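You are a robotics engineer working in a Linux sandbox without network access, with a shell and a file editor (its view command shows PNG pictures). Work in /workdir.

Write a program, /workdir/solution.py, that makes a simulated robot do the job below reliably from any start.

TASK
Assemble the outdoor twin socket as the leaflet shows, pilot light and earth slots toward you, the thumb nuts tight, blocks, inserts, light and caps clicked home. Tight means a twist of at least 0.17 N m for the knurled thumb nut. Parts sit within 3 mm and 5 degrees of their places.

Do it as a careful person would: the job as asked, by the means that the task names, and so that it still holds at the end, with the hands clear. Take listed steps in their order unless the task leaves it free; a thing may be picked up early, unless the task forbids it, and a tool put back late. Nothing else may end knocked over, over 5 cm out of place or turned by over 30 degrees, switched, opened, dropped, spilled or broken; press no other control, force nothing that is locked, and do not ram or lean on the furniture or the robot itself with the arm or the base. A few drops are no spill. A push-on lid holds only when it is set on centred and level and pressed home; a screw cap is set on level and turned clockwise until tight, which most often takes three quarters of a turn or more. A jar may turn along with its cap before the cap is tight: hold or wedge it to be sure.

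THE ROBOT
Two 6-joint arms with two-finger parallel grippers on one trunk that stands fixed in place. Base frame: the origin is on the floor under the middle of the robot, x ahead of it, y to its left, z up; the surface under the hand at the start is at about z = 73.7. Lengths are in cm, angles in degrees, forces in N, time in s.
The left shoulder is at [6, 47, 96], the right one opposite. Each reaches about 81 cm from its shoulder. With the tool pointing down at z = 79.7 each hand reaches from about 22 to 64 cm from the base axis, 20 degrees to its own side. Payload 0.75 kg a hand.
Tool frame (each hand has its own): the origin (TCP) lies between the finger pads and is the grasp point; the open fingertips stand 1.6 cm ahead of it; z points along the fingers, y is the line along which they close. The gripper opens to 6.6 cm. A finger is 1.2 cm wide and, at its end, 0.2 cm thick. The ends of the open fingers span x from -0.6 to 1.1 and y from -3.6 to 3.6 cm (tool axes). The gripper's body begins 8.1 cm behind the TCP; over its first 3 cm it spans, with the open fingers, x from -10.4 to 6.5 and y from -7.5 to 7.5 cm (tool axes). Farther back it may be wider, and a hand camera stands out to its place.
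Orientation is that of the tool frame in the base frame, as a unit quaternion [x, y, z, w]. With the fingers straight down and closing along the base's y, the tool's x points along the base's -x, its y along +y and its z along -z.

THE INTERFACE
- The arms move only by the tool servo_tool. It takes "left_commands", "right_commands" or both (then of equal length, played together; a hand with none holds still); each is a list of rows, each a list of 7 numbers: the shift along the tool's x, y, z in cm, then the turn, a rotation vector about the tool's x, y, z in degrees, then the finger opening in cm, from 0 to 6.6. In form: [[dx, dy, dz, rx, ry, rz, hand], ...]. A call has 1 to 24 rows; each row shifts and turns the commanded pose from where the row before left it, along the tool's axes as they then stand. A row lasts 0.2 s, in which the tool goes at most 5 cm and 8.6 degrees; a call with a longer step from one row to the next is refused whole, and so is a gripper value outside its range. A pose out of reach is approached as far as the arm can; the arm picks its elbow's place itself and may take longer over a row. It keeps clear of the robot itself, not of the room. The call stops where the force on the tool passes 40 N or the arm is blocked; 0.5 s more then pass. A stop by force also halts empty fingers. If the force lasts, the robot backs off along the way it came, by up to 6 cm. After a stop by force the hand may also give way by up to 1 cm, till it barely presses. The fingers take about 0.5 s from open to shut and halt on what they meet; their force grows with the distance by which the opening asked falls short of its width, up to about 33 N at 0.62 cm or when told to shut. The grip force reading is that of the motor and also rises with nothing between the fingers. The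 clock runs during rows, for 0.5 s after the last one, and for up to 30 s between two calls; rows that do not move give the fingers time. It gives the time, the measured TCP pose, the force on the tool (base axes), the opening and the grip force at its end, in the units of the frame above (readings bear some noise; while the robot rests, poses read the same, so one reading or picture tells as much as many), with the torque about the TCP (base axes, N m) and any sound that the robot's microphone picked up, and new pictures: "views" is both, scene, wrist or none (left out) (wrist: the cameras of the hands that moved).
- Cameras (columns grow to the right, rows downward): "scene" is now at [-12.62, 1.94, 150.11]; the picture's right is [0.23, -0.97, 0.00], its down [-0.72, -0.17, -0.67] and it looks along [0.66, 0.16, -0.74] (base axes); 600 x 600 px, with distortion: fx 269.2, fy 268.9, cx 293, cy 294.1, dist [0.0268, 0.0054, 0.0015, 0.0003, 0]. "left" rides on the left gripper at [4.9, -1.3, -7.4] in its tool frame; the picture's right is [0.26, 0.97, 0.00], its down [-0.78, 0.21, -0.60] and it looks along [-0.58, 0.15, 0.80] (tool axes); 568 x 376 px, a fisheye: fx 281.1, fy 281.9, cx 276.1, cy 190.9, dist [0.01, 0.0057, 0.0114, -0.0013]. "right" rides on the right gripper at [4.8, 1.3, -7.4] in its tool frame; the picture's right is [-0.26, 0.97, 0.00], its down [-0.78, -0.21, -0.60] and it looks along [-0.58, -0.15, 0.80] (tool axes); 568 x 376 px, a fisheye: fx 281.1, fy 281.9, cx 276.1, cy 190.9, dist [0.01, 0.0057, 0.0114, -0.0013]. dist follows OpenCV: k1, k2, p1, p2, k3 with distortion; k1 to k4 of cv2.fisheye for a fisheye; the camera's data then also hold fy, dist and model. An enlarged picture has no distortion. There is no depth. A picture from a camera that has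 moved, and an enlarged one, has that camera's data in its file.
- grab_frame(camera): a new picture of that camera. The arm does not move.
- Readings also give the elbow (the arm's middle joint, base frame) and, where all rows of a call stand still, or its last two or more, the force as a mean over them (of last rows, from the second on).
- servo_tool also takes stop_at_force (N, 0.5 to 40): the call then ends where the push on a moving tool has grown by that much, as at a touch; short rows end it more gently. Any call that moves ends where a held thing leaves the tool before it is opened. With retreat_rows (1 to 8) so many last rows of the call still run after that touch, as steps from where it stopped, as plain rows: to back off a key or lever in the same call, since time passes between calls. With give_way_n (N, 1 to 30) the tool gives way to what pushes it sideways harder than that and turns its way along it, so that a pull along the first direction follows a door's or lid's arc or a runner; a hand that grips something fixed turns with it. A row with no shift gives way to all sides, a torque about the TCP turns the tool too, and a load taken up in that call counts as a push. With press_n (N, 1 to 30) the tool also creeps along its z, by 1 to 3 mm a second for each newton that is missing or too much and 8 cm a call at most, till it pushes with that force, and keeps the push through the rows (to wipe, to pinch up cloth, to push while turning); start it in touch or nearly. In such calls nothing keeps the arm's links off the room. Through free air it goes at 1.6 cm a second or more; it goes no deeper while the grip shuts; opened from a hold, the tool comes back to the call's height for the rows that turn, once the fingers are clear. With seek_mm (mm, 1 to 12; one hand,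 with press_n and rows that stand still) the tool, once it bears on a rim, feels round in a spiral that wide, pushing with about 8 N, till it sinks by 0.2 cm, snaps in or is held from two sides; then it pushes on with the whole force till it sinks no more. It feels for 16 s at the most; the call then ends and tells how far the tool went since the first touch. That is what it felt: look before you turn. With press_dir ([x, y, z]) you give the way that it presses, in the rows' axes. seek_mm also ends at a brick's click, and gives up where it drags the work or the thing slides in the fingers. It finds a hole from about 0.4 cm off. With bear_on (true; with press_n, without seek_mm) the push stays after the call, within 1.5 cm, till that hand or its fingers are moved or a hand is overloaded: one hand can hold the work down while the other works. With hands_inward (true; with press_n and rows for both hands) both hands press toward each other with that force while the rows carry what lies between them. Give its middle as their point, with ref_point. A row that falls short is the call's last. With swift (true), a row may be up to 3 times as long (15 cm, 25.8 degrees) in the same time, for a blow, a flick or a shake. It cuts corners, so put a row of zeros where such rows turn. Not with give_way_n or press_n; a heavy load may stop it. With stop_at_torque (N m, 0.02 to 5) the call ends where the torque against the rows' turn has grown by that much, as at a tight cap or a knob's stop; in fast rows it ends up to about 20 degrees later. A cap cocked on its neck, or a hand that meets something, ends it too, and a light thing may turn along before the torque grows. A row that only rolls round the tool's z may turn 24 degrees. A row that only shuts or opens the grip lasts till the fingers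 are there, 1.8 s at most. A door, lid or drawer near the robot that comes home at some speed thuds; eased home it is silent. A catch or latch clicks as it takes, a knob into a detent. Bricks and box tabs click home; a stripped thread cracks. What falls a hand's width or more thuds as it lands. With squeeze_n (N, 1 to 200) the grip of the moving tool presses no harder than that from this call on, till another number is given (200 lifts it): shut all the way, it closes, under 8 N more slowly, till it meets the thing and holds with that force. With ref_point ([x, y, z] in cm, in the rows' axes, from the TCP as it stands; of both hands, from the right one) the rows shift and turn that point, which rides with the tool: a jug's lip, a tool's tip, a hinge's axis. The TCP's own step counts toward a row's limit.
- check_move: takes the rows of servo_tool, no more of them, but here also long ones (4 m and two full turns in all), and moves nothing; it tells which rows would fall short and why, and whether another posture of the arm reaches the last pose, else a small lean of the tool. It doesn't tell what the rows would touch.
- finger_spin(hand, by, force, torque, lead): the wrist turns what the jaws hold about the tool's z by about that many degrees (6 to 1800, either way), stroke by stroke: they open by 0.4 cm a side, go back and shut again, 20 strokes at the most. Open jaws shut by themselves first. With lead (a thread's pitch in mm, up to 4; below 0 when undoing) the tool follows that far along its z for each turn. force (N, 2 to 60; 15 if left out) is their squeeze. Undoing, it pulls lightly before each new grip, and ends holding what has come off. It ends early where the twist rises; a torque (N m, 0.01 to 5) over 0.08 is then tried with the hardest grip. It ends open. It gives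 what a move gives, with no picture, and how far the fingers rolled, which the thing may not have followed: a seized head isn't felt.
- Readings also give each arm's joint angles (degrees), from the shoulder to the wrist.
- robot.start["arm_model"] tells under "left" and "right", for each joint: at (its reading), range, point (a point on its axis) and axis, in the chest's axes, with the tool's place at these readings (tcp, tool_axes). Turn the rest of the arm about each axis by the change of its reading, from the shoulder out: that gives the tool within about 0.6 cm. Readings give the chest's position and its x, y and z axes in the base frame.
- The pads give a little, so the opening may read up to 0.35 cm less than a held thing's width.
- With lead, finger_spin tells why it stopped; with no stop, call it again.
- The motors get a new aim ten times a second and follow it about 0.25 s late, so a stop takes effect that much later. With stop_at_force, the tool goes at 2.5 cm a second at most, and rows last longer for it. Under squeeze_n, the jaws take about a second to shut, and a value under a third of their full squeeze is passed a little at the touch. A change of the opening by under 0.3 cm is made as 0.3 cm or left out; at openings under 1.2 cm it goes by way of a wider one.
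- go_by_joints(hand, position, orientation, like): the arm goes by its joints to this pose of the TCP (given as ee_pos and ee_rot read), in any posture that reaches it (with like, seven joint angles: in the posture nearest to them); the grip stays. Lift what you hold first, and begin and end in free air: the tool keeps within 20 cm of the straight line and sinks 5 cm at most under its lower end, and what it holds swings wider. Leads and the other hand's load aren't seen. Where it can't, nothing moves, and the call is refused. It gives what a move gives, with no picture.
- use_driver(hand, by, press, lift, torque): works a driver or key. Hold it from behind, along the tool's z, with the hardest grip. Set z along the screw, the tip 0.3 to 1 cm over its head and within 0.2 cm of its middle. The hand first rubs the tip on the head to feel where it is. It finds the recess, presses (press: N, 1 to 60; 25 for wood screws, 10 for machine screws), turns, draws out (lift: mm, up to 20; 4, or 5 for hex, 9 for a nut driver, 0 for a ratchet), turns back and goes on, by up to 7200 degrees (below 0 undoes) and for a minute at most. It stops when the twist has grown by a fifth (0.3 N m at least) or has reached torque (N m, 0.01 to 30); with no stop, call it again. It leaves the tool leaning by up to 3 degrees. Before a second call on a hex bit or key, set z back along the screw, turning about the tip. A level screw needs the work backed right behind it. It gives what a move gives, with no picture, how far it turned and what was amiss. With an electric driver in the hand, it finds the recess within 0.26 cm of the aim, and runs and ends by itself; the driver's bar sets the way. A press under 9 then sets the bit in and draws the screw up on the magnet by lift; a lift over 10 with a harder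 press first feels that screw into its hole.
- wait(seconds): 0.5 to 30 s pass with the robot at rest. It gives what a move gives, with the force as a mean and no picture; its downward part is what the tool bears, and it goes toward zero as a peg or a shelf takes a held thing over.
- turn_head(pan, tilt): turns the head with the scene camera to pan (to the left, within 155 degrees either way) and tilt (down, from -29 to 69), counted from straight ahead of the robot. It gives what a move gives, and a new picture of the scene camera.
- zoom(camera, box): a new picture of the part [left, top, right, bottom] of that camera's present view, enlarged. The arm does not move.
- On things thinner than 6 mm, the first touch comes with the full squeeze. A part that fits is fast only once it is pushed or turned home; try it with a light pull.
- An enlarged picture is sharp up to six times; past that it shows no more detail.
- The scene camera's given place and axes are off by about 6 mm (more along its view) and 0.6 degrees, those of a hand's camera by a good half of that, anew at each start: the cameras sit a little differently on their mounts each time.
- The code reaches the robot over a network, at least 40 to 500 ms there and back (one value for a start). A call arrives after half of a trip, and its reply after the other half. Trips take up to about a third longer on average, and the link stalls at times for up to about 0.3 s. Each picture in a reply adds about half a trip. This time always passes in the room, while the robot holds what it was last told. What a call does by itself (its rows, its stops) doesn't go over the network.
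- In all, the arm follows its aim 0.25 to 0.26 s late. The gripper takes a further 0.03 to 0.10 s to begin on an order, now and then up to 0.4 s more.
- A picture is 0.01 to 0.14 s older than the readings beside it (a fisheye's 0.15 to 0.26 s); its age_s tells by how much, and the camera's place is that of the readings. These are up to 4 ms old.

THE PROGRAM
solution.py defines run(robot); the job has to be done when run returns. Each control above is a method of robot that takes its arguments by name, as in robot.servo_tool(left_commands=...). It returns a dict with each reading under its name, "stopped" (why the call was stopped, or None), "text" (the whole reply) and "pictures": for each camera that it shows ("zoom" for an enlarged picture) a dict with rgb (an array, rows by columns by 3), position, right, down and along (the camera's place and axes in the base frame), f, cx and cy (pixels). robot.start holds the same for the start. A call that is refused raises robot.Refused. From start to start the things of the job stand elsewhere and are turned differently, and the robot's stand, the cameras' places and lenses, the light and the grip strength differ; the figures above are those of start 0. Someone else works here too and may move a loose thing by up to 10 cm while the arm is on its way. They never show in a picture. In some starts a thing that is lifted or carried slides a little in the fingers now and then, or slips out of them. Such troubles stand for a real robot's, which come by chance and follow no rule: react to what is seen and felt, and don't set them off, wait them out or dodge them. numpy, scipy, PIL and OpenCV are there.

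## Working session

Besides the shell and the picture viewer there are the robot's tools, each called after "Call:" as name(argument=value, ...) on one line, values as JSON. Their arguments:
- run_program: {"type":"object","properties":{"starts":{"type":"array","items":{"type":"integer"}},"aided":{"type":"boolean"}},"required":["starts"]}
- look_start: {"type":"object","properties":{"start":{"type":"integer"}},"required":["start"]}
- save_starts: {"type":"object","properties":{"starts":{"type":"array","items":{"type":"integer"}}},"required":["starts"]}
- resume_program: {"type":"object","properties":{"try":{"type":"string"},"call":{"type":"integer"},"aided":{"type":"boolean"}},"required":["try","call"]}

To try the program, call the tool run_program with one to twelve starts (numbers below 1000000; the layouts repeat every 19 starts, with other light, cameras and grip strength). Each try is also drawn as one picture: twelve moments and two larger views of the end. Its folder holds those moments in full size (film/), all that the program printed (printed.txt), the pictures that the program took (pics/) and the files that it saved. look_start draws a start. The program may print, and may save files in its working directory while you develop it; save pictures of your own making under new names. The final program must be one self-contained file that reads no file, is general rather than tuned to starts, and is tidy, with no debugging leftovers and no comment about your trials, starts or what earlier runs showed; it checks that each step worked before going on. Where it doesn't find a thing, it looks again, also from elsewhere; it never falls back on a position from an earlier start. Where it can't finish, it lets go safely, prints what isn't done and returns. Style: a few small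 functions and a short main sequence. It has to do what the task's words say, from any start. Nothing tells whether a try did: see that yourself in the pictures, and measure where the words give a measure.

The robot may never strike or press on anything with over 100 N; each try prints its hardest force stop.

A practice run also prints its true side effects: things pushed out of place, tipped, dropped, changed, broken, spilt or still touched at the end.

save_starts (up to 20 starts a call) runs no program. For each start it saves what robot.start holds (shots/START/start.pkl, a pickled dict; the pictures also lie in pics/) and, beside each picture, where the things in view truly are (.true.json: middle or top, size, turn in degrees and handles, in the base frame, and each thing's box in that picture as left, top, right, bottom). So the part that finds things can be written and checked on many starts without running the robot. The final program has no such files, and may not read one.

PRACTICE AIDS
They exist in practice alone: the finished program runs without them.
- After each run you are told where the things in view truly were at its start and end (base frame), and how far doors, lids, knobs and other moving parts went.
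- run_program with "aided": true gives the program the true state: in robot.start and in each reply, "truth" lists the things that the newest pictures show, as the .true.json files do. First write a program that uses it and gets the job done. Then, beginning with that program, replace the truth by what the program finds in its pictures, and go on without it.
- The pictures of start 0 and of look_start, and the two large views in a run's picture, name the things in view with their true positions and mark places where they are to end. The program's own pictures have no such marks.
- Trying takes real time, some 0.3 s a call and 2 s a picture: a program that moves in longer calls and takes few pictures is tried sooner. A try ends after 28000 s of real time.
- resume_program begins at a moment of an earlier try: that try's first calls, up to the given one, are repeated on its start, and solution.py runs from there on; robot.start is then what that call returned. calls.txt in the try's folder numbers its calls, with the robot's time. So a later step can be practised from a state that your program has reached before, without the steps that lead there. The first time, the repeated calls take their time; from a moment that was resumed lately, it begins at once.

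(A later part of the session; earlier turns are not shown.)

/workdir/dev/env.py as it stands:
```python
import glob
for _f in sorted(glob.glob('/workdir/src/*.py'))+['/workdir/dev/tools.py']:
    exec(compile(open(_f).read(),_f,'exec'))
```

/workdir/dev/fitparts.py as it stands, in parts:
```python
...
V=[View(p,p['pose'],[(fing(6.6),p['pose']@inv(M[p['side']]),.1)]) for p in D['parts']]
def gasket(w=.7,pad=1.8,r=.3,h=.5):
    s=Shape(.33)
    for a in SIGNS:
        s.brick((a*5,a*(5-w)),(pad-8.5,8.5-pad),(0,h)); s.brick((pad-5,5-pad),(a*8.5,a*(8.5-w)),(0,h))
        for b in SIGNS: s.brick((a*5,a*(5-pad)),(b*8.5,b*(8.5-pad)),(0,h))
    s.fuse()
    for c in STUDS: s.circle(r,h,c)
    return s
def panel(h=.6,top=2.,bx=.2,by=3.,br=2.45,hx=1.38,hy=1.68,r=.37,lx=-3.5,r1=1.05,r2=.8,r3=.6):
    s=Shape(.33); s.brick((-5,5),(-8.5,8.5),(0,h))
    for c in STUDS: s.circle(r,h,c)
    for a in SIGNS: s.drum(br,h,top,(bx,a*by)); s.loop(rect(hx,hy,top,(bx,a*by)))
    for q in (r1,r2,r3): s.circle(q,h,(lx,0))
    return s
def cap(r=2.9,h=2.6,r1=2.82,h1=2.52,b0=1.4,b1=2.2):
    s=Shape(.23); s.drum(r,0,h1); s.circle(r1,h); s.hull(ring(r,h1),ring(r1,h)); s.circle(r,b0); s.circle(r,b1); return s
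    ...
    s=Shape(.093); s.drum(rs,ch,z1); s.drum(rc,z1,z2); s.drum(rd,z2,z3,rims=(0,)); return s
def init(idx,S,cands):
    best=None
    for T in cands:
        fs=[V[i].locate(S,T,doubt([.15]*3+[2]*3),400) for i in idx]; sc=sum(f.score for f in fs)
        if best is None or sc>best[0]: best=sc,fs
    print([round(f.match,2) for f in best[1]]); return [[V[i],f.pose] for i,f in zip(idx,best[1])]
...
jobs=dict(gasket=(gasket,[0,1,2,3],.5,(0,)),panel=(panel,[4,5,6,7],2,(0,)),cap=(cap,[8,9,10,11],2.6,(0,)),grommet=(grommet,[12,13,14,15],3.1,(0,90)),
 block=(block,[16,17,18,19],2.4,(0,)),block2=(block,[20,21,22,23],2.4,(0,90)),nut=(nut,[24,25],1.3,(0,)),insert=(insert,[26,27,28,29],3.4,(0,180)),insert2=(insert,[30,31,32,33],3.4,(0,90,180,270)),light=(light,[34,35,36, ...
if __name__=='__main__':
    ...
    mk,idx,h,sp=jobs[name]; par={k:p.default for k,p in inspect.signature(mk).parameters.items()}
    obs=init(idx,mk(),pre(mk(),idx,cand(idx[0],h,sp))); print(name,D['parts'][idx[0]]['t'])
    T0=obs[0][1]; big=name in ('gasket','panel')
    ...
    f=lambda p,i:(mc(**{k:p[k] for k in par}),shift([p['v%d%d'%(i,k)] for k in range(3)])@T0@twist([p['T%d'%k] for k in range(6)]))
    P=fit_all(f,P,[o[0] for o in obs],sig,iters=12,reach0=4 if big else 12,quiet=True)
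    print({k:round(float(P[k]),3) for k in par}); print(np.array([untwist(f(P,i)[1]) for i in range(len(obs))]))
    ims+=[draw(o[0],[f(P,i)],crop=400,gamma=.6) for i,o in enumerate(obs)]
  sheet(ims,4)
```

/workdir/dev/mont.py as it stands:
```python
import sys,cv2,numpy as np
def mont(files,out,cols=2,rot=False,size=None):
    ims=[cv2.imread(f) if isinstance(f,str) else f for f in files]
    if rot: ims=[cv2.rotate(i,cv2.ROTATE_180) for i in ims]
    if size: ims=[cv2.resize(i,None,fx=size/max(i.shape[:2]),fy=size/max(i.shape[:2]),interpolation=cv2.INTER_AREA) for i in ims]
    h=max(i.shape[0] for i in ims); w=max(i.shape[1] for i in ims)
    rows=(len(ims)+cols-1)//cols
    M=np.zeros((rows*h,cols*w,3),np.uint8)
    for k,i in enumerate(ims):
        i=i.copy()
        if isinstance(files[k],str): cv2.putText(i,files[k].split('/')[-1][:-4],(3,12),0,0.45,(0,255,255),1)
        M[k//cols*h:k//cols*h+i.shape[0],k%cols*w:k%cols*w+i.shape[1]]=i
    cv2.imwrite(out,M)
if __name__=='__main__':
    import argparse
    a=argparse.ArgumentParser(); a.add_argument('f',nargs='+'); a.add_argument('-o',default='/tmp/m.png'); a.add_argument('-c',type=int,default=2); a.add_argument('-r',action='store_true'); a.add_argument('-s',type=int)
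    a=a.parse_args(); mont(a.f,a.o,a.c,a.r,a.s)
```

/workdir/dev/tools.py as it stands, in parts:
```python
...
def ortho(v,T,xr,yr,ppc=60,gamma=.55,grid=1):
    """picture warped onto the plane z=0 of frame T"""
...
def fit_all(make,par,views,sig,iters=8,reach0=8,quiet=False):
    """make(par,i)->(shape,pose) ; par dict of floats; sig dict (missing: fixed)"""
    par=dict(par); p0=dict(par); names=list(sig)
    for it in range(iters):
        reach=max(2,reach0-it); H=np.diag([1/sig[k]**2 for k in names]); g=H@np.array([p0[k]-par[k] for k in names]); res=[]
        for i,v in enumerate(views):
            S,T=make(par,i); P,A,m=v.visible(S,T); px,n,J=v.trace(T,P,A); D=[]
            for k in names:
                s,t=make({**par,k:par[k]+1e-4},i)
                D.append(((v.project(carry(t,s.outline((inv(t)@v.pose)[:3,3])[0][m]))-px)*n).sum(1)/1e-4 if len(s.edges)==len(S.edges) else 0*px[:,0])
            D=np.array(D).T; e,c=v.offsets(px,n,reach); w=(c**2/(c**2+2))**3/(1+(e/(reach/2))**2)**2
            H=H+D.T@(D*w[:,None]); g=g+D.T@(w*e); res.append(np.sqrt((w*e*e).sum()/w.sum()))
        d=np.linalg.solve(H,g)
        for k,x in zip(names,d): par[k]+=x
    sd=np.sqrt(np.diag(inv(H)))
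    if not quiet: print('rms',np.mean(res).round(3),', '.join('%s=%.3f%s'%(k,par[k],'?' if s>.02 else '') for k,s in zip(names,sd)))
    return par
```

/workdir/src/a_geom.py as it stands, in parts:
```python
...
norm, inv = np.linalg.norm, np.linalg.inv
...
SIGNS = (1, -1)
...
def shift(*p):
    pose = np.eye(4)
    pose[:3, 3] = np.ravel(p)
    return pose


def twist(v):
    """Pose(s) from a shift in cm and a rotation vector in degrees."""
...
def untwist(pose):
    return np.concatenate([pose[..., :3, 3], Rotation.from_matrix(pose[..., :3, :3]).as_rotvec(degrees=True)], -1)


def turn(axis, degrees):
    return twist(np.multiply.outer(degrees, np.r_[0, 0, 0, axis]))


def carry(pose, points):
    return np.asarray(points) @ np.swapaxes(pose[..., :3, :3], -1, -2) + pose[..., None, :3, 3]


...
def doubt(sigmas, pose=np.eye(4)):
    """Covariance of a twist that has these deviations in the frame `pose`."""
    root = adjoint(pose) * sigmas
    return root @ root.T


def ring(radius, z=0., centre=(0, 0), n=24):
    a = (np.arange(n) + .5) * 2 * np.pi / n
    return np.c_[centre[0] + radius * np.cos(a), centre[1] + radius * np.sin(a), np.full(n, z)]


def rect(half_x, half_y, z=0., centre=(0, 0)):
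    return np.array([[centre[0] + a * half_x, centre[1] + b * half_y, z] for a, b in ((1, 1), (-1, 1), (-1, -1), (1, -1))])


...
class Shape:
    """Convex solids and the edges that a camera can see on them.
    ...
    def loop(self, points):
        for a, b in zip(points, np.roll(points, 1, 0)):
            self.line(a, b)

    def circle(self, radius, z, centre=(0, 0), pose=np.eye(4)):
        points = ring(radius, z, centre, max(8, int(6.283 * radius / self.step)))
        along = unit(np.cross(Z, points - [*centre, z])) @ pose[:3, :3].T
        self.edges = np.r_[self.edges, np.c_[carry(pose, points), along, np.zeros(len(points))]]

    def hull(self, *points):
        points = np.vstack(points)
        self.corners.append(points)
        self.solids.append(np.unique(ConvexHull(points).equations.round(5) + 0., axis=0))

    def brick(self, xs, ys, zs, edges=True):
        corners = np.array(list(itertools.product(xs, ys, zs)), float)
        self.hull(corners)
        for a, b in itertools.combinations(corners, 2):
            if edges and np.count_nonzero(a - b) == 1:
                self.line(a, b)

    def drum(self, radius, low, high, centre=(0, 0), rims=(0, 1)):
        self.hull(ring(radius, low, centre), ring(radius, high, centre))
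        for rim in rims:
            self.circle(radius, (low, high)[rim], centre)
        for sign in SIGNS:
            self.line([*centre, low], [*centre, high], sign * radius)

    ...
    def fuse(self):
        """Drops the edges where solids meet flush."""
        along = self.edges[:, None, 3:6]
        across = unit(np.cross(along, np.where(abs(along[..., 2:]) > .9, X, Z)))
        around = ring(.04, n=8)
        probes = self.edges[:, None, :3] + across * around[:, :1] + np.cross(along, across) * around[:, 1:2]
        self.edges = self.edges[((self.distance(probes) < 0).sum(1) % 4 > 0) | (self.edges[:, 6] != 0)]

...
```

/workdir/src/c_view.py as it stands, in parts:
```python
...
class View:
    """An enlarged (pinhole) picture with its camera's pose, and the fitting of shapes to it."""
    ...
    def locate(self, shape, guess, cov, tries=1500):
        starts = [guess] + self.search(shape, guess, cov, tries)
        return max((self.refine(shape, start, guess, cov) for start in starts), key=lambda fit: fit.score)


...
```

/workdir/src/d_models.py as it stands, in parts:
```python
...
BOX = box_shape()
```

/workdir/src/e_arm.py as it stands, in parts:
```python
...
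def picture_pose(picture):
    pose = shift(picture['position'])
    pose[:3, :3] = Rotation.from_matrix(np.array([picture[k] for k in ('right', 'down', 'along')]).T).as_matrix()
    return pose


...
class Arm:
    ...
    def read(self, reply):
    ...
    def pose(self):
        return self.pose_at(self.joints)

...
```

View /tmp/m.png

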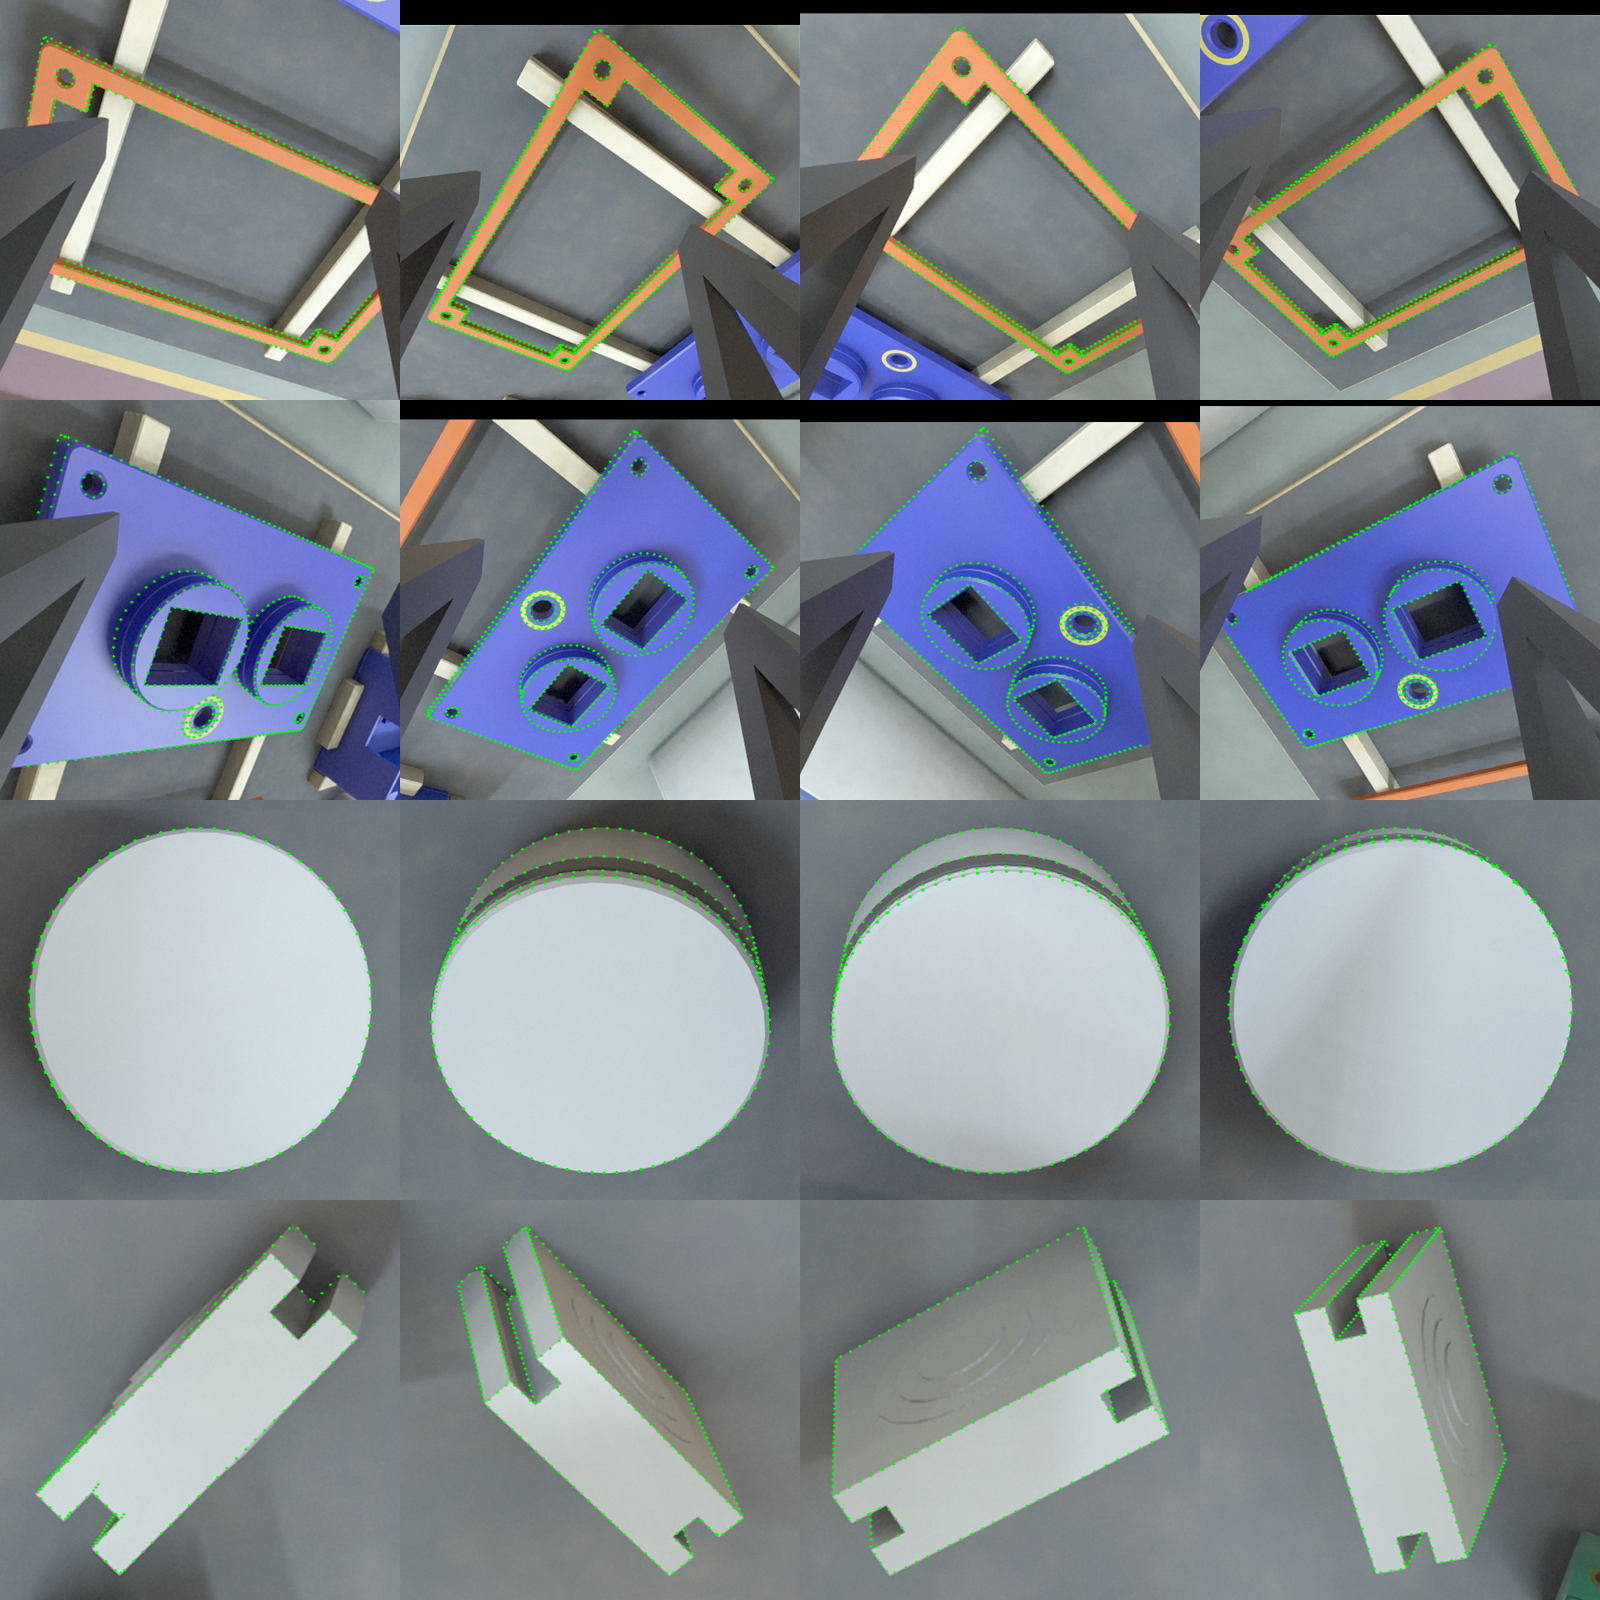

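```bash
cd /workdir && sed -i 's/par=dict(par); p0=dict(par); names=list(sig)/par=dict(par); p0={k:0 if k[0]=="v" else x for k,x in par.items()}; names=list(sig)/' dev/tools.py && sed -i 's/def cap(r=2.9,h=2.6,r1=2.82,h1=2.52,b0=1.4,b1=2.2)/def cap(r=2.8,h=2.6,r1=2.7,h1=2.5,b0=1.5,b1=2.15)/; s/def gasket(w=.7,pad=1.8,r=.3,h=.5)/def gasket(w=.7,pad=1.8,r=.3,h=.42)/; s/bx=.2,by=3./bx=.05,by=3./; s/lx=-3.5,/lx=-3.6,/' dev/fitparts.py && (python dev/fitparts.py cap panel gasket & python dev/fitparts.py block nut insert insert2 light block2; wait) | cut -c1-260
```

```text
[np.float64(0.78), np.float64(0.61), np.float64(0.65), np.float64(0.71)]
cap {'name': 'grey weather cap', 'centre': [37.5, 6.6, 77.1], 'size': [5.8, 5.8, 2.6], 'yaw': 22.0, 'tilt': 0, 'foot_top_z': [75.8, 78.4]}
{'r': 2.833, 'h': 2.359, 'r1': 2.832, 'h1': 2.358, 'b0': 1.471, 'b1': 2.357}
[[-11.589   1.354  -0.131   0.116  -0.378 118.899]
 [-11.588   1.322  -0.113   0.116  -0.378 118.899]
 [-11.598   1.32   -0.103   0.116  -0.378 118.899]
 [-11.592   1.333  -0.126   0.116  -0.378 118.899]]
[np.float64(0.67), np.float64(0.65), np.float64(0.63), np.float64(0.72)]
panel {'name': 'blue socket panel', 'centre': [56.7, 27.1, 78.0], 'size': [17.0, 10.0, 2.0], 'yaw': -97.0, 'tilt': 0, 'foot_top_z': [77.0, 79.0]}
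{'h': 0.634, 'top': 1.907, 'bx': -0.001, 'by': 3.004, 'br': 2.421, 'hx': 1.391, 'hy': 1.703, 'r': 0.286, 'lx': -3.593, 'r1': 1.046, 'r2': 0.81, 'r3': 0.518}
[[ 5.056 23.937  1.128 -0.182 -0.016 -0.023]
 [ 5.044 23.916  1.078 -0.182 -0.016 -0.023]
 [ 5.01  23.94   1.107 -0.182 -0.016 -0.023]
 [ 5.016 23.948  1.091 -0.182 -0.016 -0.023]]
[np.float64(0.87), np.float64(0.88), np.float64(0.88), np.float64(0.81)]
gasket {'name': 'orange gasket', 'centre': [41.8, 28.9, 77.3], 'size': [17.0, 10.0, 0.5], 'yaw': -97.0, 'tilt': 0, 'foot_top_z': [77.0, 77.5]}
{'w': 0.706, 'pad': 1.805, 'r': 0.293, 'h': 0.365}
[[-9.948 23.977  1.093 -0.119  0.059  0.025]
 [-9.96  23.988  1.112 -0.119  0.059  0.025]
 [-9.98  23.989  1.107 -0.119  0.059  0.025]
 [-9.95  23.956  1.1   -0.119  0.059  0.025]]
[np.float64(0.54), np.float64(0.5), np.float64(0.52), np.float64(0.51)]
block {'name': 'blue terminal block', 'centre': [29.1, -14.6, 76.6], 'size': [2.6, 1.6, 2.4], 'yaw': -65.0, 'tilt': 90, 'foot_top_z': [75.8, 77.4]}
{'t': 0.807, 'w': 1.299, 'h': 2.346, 'p': 0.826, 'zh': 1.203, 'r0': 0.216, 'r1': 0.216, 'rs': 0.364, 'seam': 1.982}
[[ -16.217  -20.271    0.625  109.796   31.159 -108.896]
 [ -16.241  -20.238    0.633  109.796   31.159 -108.896]
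 [ -16.277  -20.282    0.634  109.796   31.159 -108.896]
 [ -16.255  -20.283    0.629  109.796   31.159 -108.896]]
[np.float64(0.46), np.float64(0.44)]
nut {'name': 'knurled thumb nut', 'centre': [51.5, -11.1, 76.5], 'size': [2.2, 2.2, 1.3], 'yaw': -124.0, 'tilt': 0, 'foot_top_z': [75.8, 77.1]}
{'r': 1.035, 'h': 1.508, 'lo': 0.236, 'r0': 0.262}
[[  4.421 -14.546  -0.508  -0.508   3.153 -27.358]
 [  4.382 -14.579  -0.473  -0.508   3.153 -27.358]]
[np.float64(0.7), np.float64(0.62), np.float64(0.6), np.float64(0.5)]
insert {'name': 'cream socket insert', 'centre': [44.2, -34.6, 76.7], 'size': [4.6, 4.6, 3.4], 'yaw': -23.0, 'tilt': 68, 'foot_top_z': [73.9, 79.5]}
{'r': 2.307, 'h': 3.43, 'lo': 2.49, 'hx': 1.366, 'hy': 1.591, 'ex': -1.0, 'el': 0.33, 'sx': 0.413, 'sy': 0.688, 'sl': 0.346, 'sw': 0.061, 'sa': 29.958, 'p': 0.85, 'zh': 0.8, 'r1': 0.24, 'ch': 0.085}
[[  0.72  -37.136   0.181  62.268  46.658 -91.842]
 [  0.622 -37.134   0.191  62.268  46.658 -91.842]
 [  0.702 -37.111   0.034  62.268  46.658 -91.842]
 [  0.622 -37.179   0.02   62.268  46.658 -91.842]]
[np.float64(0.7), np.float64(0.63), np.float64(0.65), np.float64(0.71)]
insert2 {'name': 'cream socket insert', 'centre': [56.8, -26.9, 77.5], 'size': [4.6, 4.6, 3.4], 'yaw': 41.0, 'tilt': 0, 'foot_top_z': [75.8, 79.2]}
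{'r': 2.299, 'h': 3.371, 'lo': 2.448, 'hx': 1.403, 'hy': 1.603, 'ex': -0.995, 'el': 0.332, 'sx': 0.395, 'sy': 0.668, 'sl': 0.348, 'sw': 0.069, 'sa': 29.986, 'p': 0.829, 'zh': 0.816, 'r1': 0.213, 'ch': 0.169}
[[ 11.816 -29.527  -0.161   0.189  -0.03  -42.264]
 [ 11.775 -29.503  -0.176   0.189  -0.03  -42.264]
 [ 11.76  -29.518  -0.17    0.189  -0.03  -42.264]
 [ 11.757 -29.518  -0.187   0.189  -0.03  -42.264]]
[np.float64(0.55), np.float64(0.54), np.float64(0.51), np.float64(0.44)]
light {'name': 'red pilot light', 'centre': [36.9, -19.8, 76.6], 'size': [1.6, 1.6, 2.6], 'yaw': -116.0, 'tilt': 90, 'foot_top_z': [75.8, 77.4]}
{'rs': 0.496, 'z1': 1.136, 'z2': 1.641, 'rc': 0.769, 'rd': 0.743, 'z3': 2.3, 'h': 2.6, 'rt': 0.4, 'ch': 0.158}
[[ -8.361 -23.811   0.634  84.384  58.364 -84.014]
 [ -8.385 -23.816   0.686  84.384  58.364 -84.014]
 [ -8.438 -23.814   0.647  84.384  58.364 -84.014]
 [ -8.409 -23.833   0.64   84.384  58.364 -84.014]]
[np.float64(0.59), np.float64(0.57), np.float64(0.72), np.float64(0.61)]
block2 {'name': 'green terminal block', 'centre': [33.4, -11.3, 77.0], 'size': [2.6, 1.6, 2.4], 'yaw': -97.0, 'tilt': 0, 'foot_top_z': [75.8, 78.2]}
{'t': 0.803, 'w': 1.289, 'h': 2.233, 'p': 0.823, 'zh': 1.136, 'r0': 0.196, 'r1': 0.232, 'rs': 0.313, 'seam': 1.919}
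[[-13.34  -17.134  -0.057   0.589  -0.081  -0.047]
 [-13.416 -17.087  -0.028   0.589  -0.081  -0.047]
 [-13.408 -17.095  -0.046   0.589  -0.081  -0.047]
 [-13.375 -17.114  -0.072   0.589  -0.081  -0.047]]
```

View /tmp/m.png

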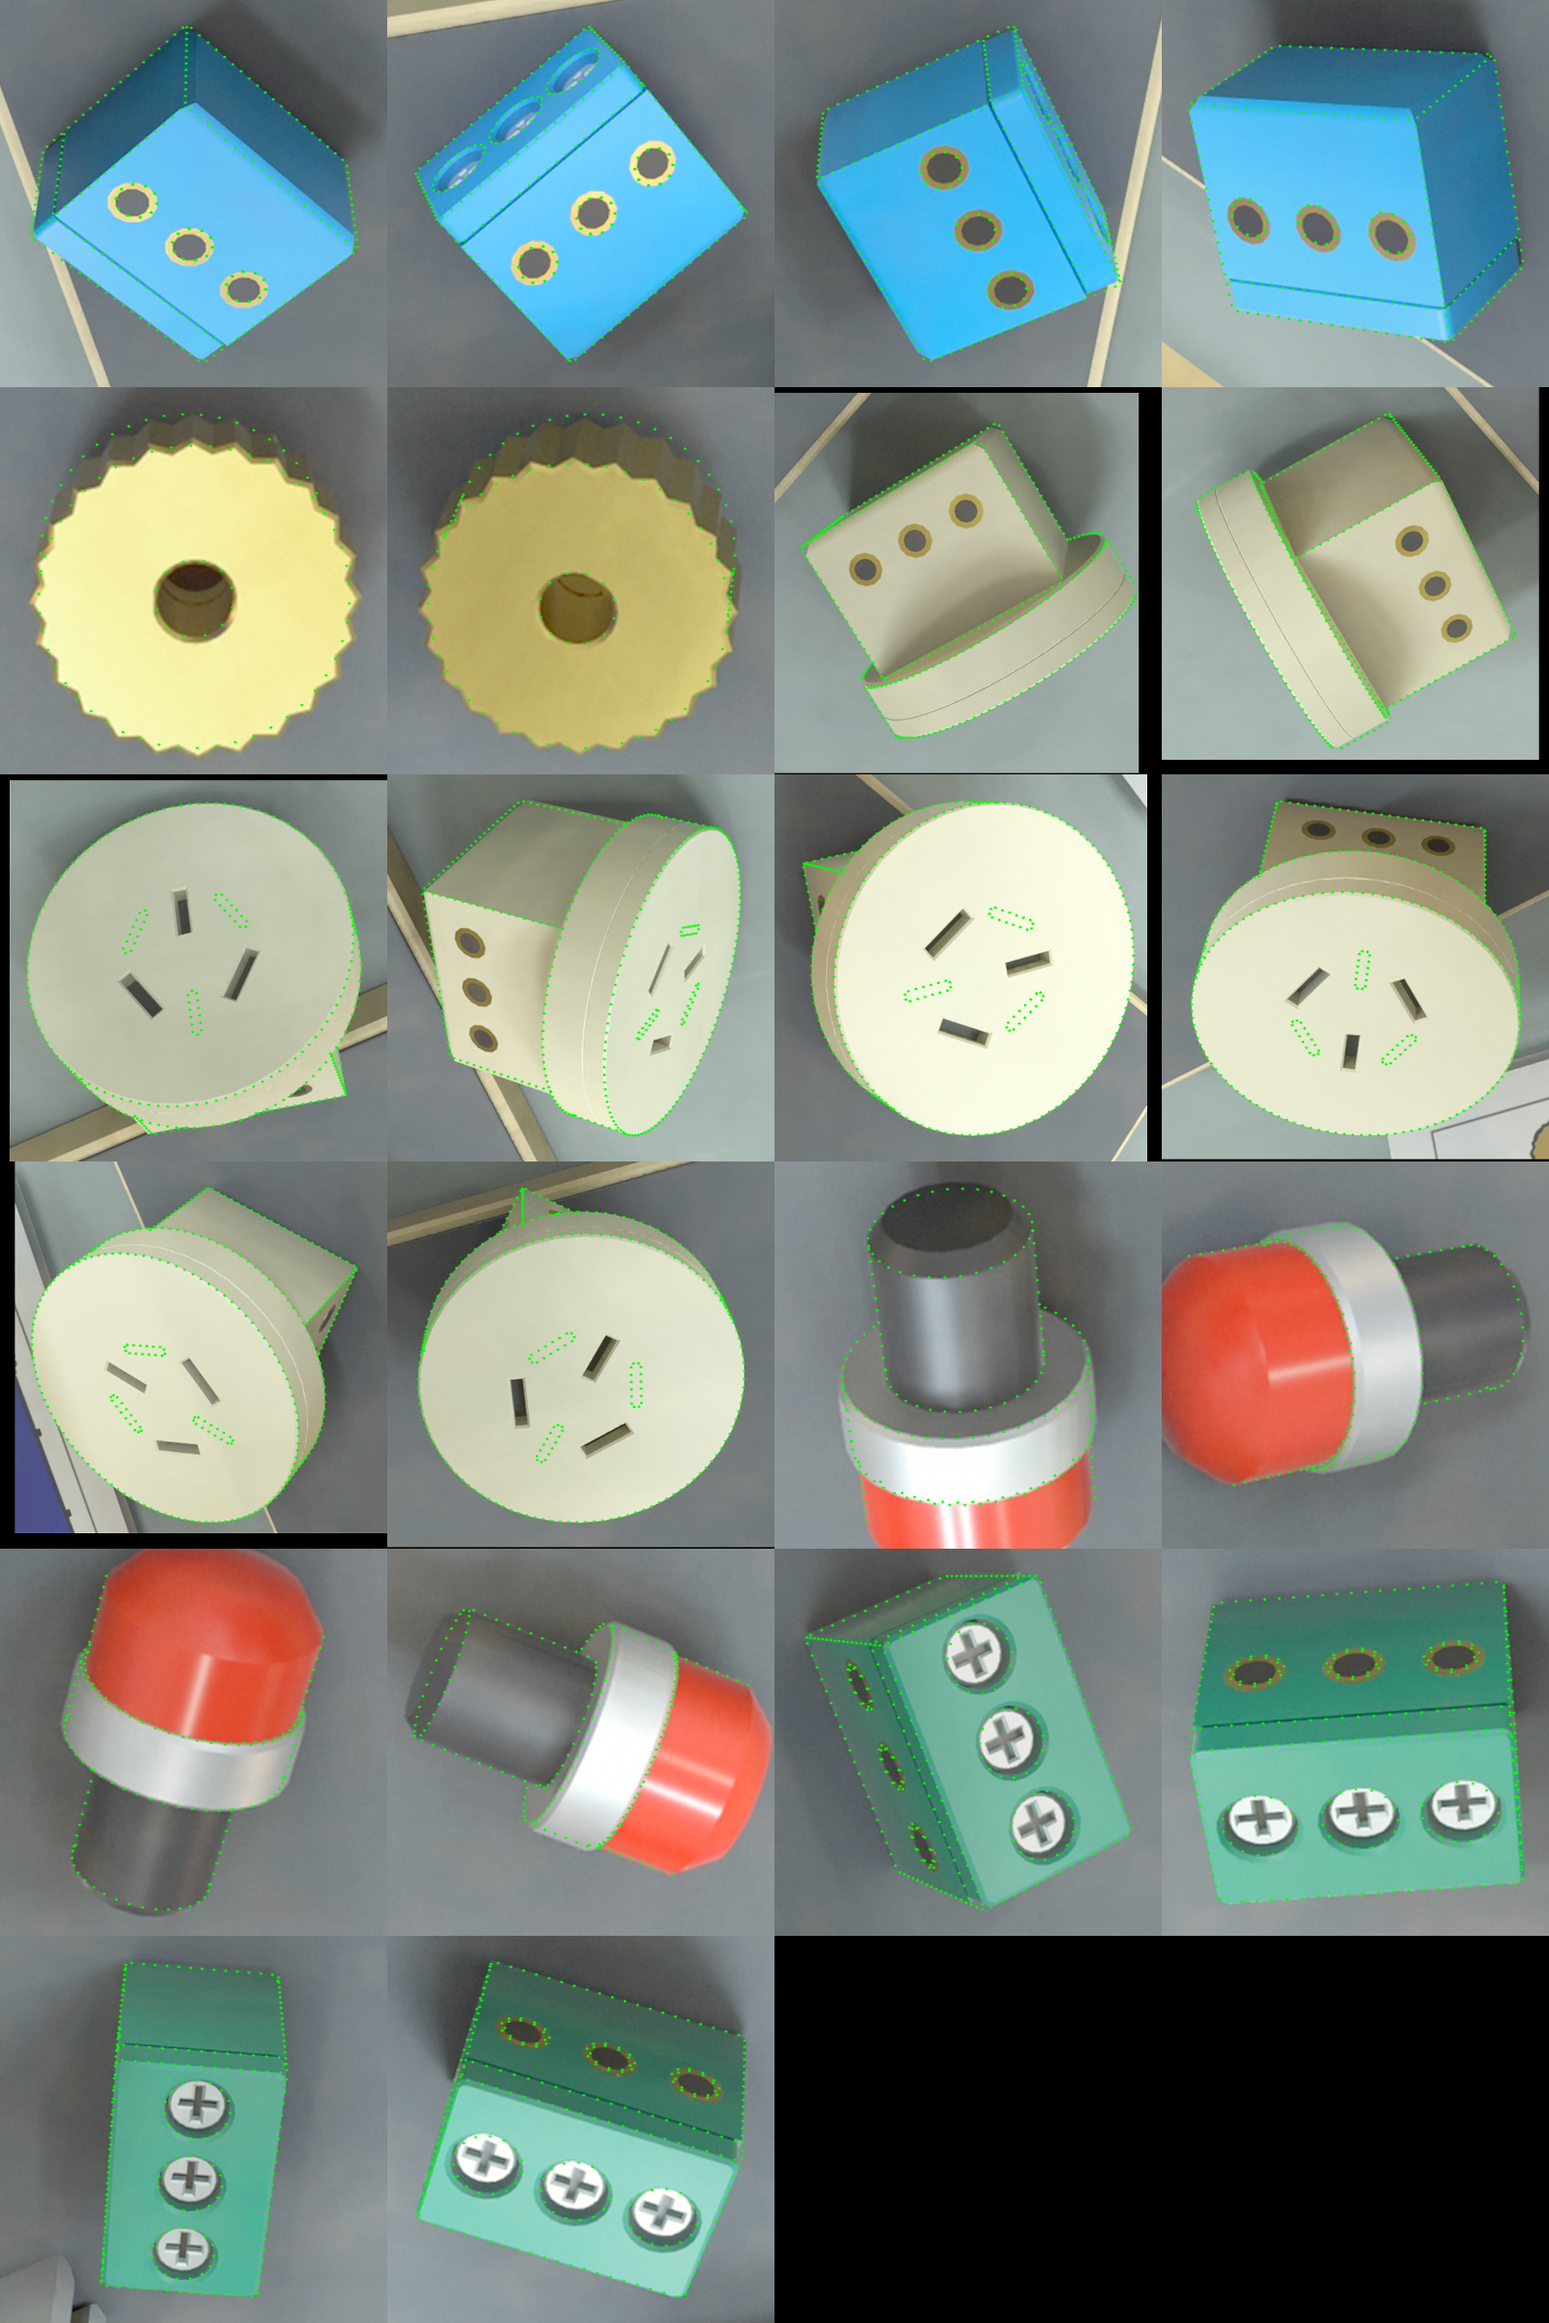

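```bash
cd /workdir && python - <<'E'
s=open('dev/fitparts.py').read()
a=s.index('def cap'); b=s.index('def init')
s=s[:a]+'''def cap(r=2.85,h=2.6,r1=2.73,h1=2.45,b0=1.5,b1=2.2):
    s=Shape(.23); s.drum(r,0,h1); s.circle(r1,h); s.hull(ring(r,h1),ring(r1,h)); s.circle(r,b0); s.circle(r,b1); return s
def grommet(t=.55,w=1.6,h=3.1,g=.18,d=1.2,b=.3):
    s=Shape(.13)
    for a in SIGNS: s.brick((a*g,a*t),(-w,w),(0,h))
    s.brick((-g,g),(-d,d),(b,h)); s.fuse(); return s
def block(t=.8,w=1.3,h=2.36,p=.82,zh=1.25,r0=.17,r1=.25,rs=.355,seam=2.04,ch=.13):
    s=Shape(.13); s.brick((-t,t),(-w,w),(ch,h)); s.loop(rect(t,w,seam)); s.loop(rect(t-ch,w-ch)); s.hull(rect(t-ch,w-ch),rect(t,w,ch))
    for k in (-1,0,1):
        s.circle(rs,h+.03,(0,k*p))
        for a in SIGNS:
            for q in (r0,r1): s.circle(q,0,pose=shift(a*t,k*p,zh)@turn(Y,90))
    return s
N=int(os.environ.get('N',24))
def nut(r=1.09,ri=1.0,h=1.3,lo=.4,r0=.26):
    s=Shape(.09); s.hull(ring(ri,lo),ring(ri,h)); s.circle(r0,h)
    star=ring(1,n=2*N)*np.tile([r,ri],N)[:,None]
    s.loop(star+(h-.03)*Z); s.loop(star+lo*Z); return s
def insert(r=2.3,h=3.4,lo=2.48,hx=1.35,hy=1.6,ex=-.95,el=.33,sx=.5,sy=.75,sl=.37,sw=.1,sa=35.,p=.83,zh=.8,r1=.22,ch=.17):
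    s=Shape(.13); s.drum(r,lo,h); s.brick((-hx,hx),(-hy,hy),(ch,lo)); s.loop(rect(el,sw,h,(ex,0))); s.loop(rect(hx-ch,hy-ch)); s.hull(rect(hx-ch,hy-ch),rect(hx,hy,ch))
    for a in SIGNS:
        s.loop(carry(shift(sx,a*sy,h)@turn(Z,-a*sa),rect(sl,sw)))
        for k in (-1,0,1): s.circle(r1,0,pose=shift(a*hx,k*p,zh)@turn(Y,90))
    return s
def light(rs=.5,z1=1.15,z2=1.62,rc=.79,rd=.7,z3=2.25,h=2.52,rt=.42,ch=.15,r0=.38):
    s=Shape(.093); s.drum(rs,ch,z1); s.drum(rc,z1,z2); s.drum(rd,z2,z3); s.circle(rt,h); s.hull(ring(rd,z3),ring(rt,h)); s.circle(r0,0); s.hull(ring(r0),ring(rs,ch)); return s
'''+s[b:]
s=s.replace("reach0=4 if big else 12","reach0=4 if big else 6").replace("nut,[24,25],1.3,(0,)","nut,[24,25],1.3,(0,4,8,12)").replace("crop=400,gamma=.6) for i,o in enumerate(obs)]","crop=330,gamma=.6) for i,o in enumerate(obs) if i%2 or name=='nut']").replace("; print(name,D['parts'][idx[0]]['t'])","").replace("print(np.array([untwist(f(P,i)[1]) for i in range(len(obs))]))","print(name,untwist(f(P,0)[1]))")
open('dev/fitparts.py','w').write(s)
E
cat > /tmp/a.py <<'E'
exec(open('/workdir/dev/env.py').read())
D=pickle.load(open('runs/008_start3/data.pkl','rb'))
im=D['parts'][24]['rgb'].astype(int); m=(im[...,0]>170).astype('u1'); c=max(cv2.findContours(m,0,1)[0],key=len)[:,0].astype(float); c-=c.mean(0)
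a=np.arctan2(c[:,1],c[:,0]); r=norm(c,axis=1); r-=r.mean(); print(np.argsort([-abs((r*np.exp(1j*k*a)).sum()) for k in range(40)])[:3])
E
python /tmp/a.py; python dev/fitparts.py cap block nut insert insert2 light | cut -c1-260
```

```text
[24  2 26]
[np.float64(0.67), np.float64(0.69), np.float64(0.71), np.float64(0.65)]
{'r': 2.828, 'h': 2.496, 'r1': 2.744, 'h1': 2.4, 'b0': 1.491, 'b1': 2.152}
cap [-11.595   1.348  -0.155   0.06    0.03  118.9  ]
[np.float64(0.57), np.float64(0.59), np.float64(0.54), np.float64(0.58)]
{'t': 0.806, 'w': 1.302, 'h': 2.373, 'p': 0.839, 'zh': 1.304, 'r0': 0.178, 'r1': 0.255, 'rs': 0.354, 'seam': 2.041, 'ch': 0.1}
block [ -16.179  -20.252    0.604  109.035   30.95  -109.403]
[np.float64(0.69), np.float64(0.73)]
{'r': 1.08, 'ri': 1.011, 'h': 1.321, 'lo': 0.375, 'r0': 0.279}
nut [  4.494 -14.527  -0.269   1.83    0.648 -16.497]
[np.float64(0.59), np.float64(0.55), np.float64(0.65), np.float64(0.62)]
{'r': 2.294, 'h': 3.381, 'lo': 2.456, 'hx': 1.397, 'hy': 1.601, 'ex': -0.947, 'el': 0.327, 'sx': 0.574, 'sy': 0.698, 'sl': 0.381, 'sw': 0.09, 'sa': 31.685, 'p': 0.85, 'zh': 0.771, 'r1': 0.22, 'ch': 0.142}
insert [  0.652 -37.251   0.068  43.47  -58.01   64.25 ]
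[np.float64(0.78), np.float64(0.72), np.float64(0.74), np.float64(0.8)]
{'r': 2.299, 'h': 3.378, 'lo': 2.456, 'hx': 1.403, 'hy': 1.603, 'ex': -0.96, 'el': 0.319, 'sx': 0.488, 'sy': 0.753, 'sl': 0.332, 'sw': 0.09, 'sa': 31.682, 'p': 0.869, 'zh': 0.842, 'r1': 0.217, 'ch': 0.176}
insert2 [ 11.816 -29.527  -0.169  -0.035  -0.243 137.741]
[np.float64(0.48), np.float64(0.44), np.float64(0.46), np.float64(0.54)]
{'rs': 0.491, 'z1': 1.137, 'z2': 1.594, 'rc': 0.8, 'rd': 0.738, 'z3': 2.2, 'h': 2.451, 'rt': 0.543, 'ch': 0.122, 'r0': 0.395}
light [ -8.391 -23.86    0.617  84.29   58.362 -84.08 ]
```

View /tmp/m.png

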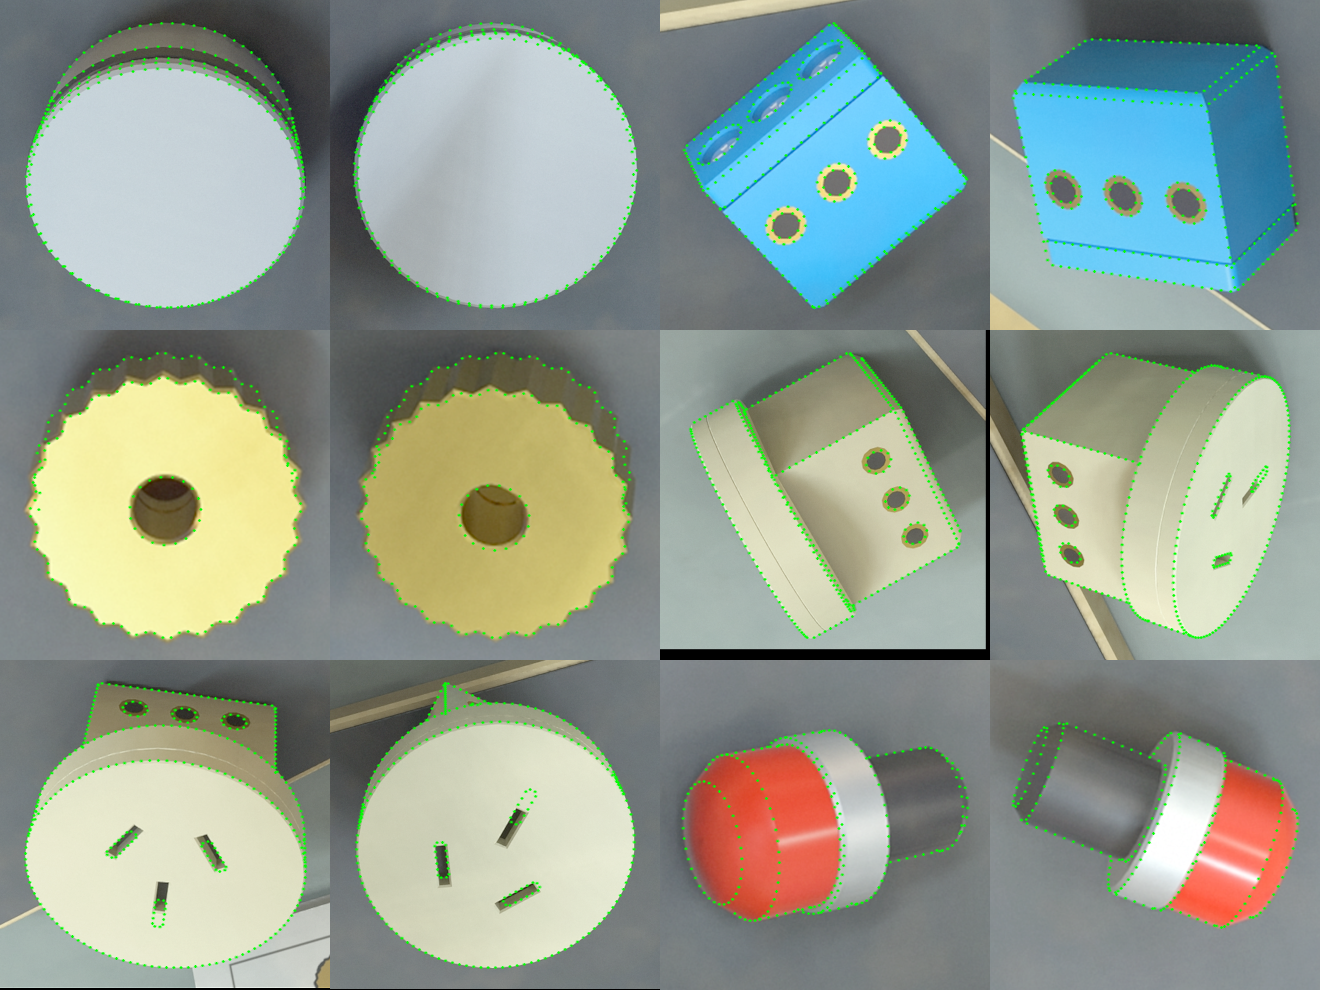

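```bash
cd /workdir && cat > /tmp/a.py <<'E'
exec(open('/workdir/dev/env.py').read())
D=pickle.load(open('runs/008_start3/data.pkl','rb'))
V=[View(p,p['pose']) for p in D['parts']]
T=twist([11.816,-29.527,-0.169,-0.035,-0.243,137.741])@shift(0,0,3.378)
a=ortho(V[30],T,(-2.5,2.5),(-2.5,2.5),90,1,.5)
S=pickle.load(open('runs/007_start12/survey.pkl','rb'))
print([list(s['pictures']) for s in S])
tr=S[0]['truth']; tr=tr['things'] if isinstance(tr,dict) else tr
pn=[t for t in tr if 'panel' in t['name']][0]; g=[t for t in tr if 'gasket' in t['name']][0]
d=np.array(pn['centre'])-g['centre']; an=np.degrees(np.arctan2(d[1],d[0]))
J=shift(*pn['centre'][:2],pn['foot_top_z'][0]-1.2)@turn(Z,an)@shift(-5,-24,0)
print(sorted(set(t['name'] for t in tr)))
p=S[-1]['pictures']['zoom']; v=View(p,picture_pose(p)); f=v.locate(BOX,J,doubt([1,1,1,.6,.6,1])); print(f.match,untwist(inv(J)@f.pose))
J2=f.pose@shift(0,0,-.2)
p=S[1]['pictures']['zoom']; v=View(p,inv(J2)@picture_pose(p)); print(v.pose[:3,3],[s['pictures']['zoom']['f'] for s in S[1:]])
b=ortho(v,turn(Z,-90),(-45,50),(-26,24),16,.7,5)
M=np.zeros((800+450,1520,3),'u1'); M[:800]=b; M[800:,:450]=a
Bx=pickle.load(open('runs/007_start12/box.pkl','rb')); print(type(Bx),len(Bx),type(Bx[0]),[type(x) for x in Bx[0]])
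cv2.imwrite('/tmp/m.png',M)
E
python /tmp/a.py; cat dev/e4.py | tail -22
```

```text
[['scene'], ['zoom'], ['zoom'], ['zoom'], ['zoom'], ['zoom']]
['blue socket panel', 'blue terminal block', 'cream socket insert', 'green terminal block', 'grey cable grommet', 'grey weather cap', 'knurled thumb nut', 'orange gasket', 'red pilot light', 'red terminal block']
0.8727779880037041 [ 1.601 -1.06   0.357  0.062 -0.624  0.227]
[-60.918  -0.562  74.601] [492.9, 1246.4, 1185.7, 1237.8, 1992.0]
        sv.append(zoom_on(robot,'scene',c,P,rad))
    pickle.dump(sv,open('survey.pkl','wb'))
    rng=np.random.default_rng(0); out=[]
    for A in (L,R):
        az0=np.degrees(np.arctan2(*(B-SH[A.side])[1::-1]))
        jmove(A,B+Rz(az0)@[-12,0,22],Rz(az0)@Ry(-20)@DOWN)
        ps=[]
        while len(ps)<22:
            az=rng.uniform(-70,70); roll=rng.uniform(-165,165)
            Rt=Rz(az0+az)@Ry(-rng.uniform(-10,45))@Rz(roll-az)@DOWN
            v=Rt@np.array([-.58,.15 if A is L else -.15,.8])
            if v[2]>-0.6: continue
            p=B+[0,0,3]-v*rng.uniform(10,18)-Rt[:,0]*2
            if p[2]>B[2]+12.5 and okq(A.side,p,Rt): ps.append((roll,p,Rt))
        ps.sort(key=lambda x:x[0])
        for _,p,Rt in ps[::2]+ps[1::2][::-1]:
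            r=jmove(A,p,Rt,hold=4)
            z=robot.zoom(camera=A.side,box=[100,0,468,340])
            out.append(dict(side=A.side,r=r,cmd=(A.cp,A.cR),pic=z['pictures']['zoom']))
        jmove(A,B+Rz(az0)@[-12,0,22],Rz(az0)@Ry(-20)@DOWN)
        jmove(A,np.array(park[A.side]),DOWN)
    pickle.dump(dict(B=B,a=a,views=out),open('box.pkl','wb'))Traceback (most recent call last):
  File "/tmp/a.py", line 18, in <module>
    Bx=pickle.load(open('runs/007_start12/box.pkl','rb')); print(type(Bx),len(Bx),type(Bx[0]),[type(x) for x in Bx[0]])
                                                                                       ~~^^^
KeyError: 0
```

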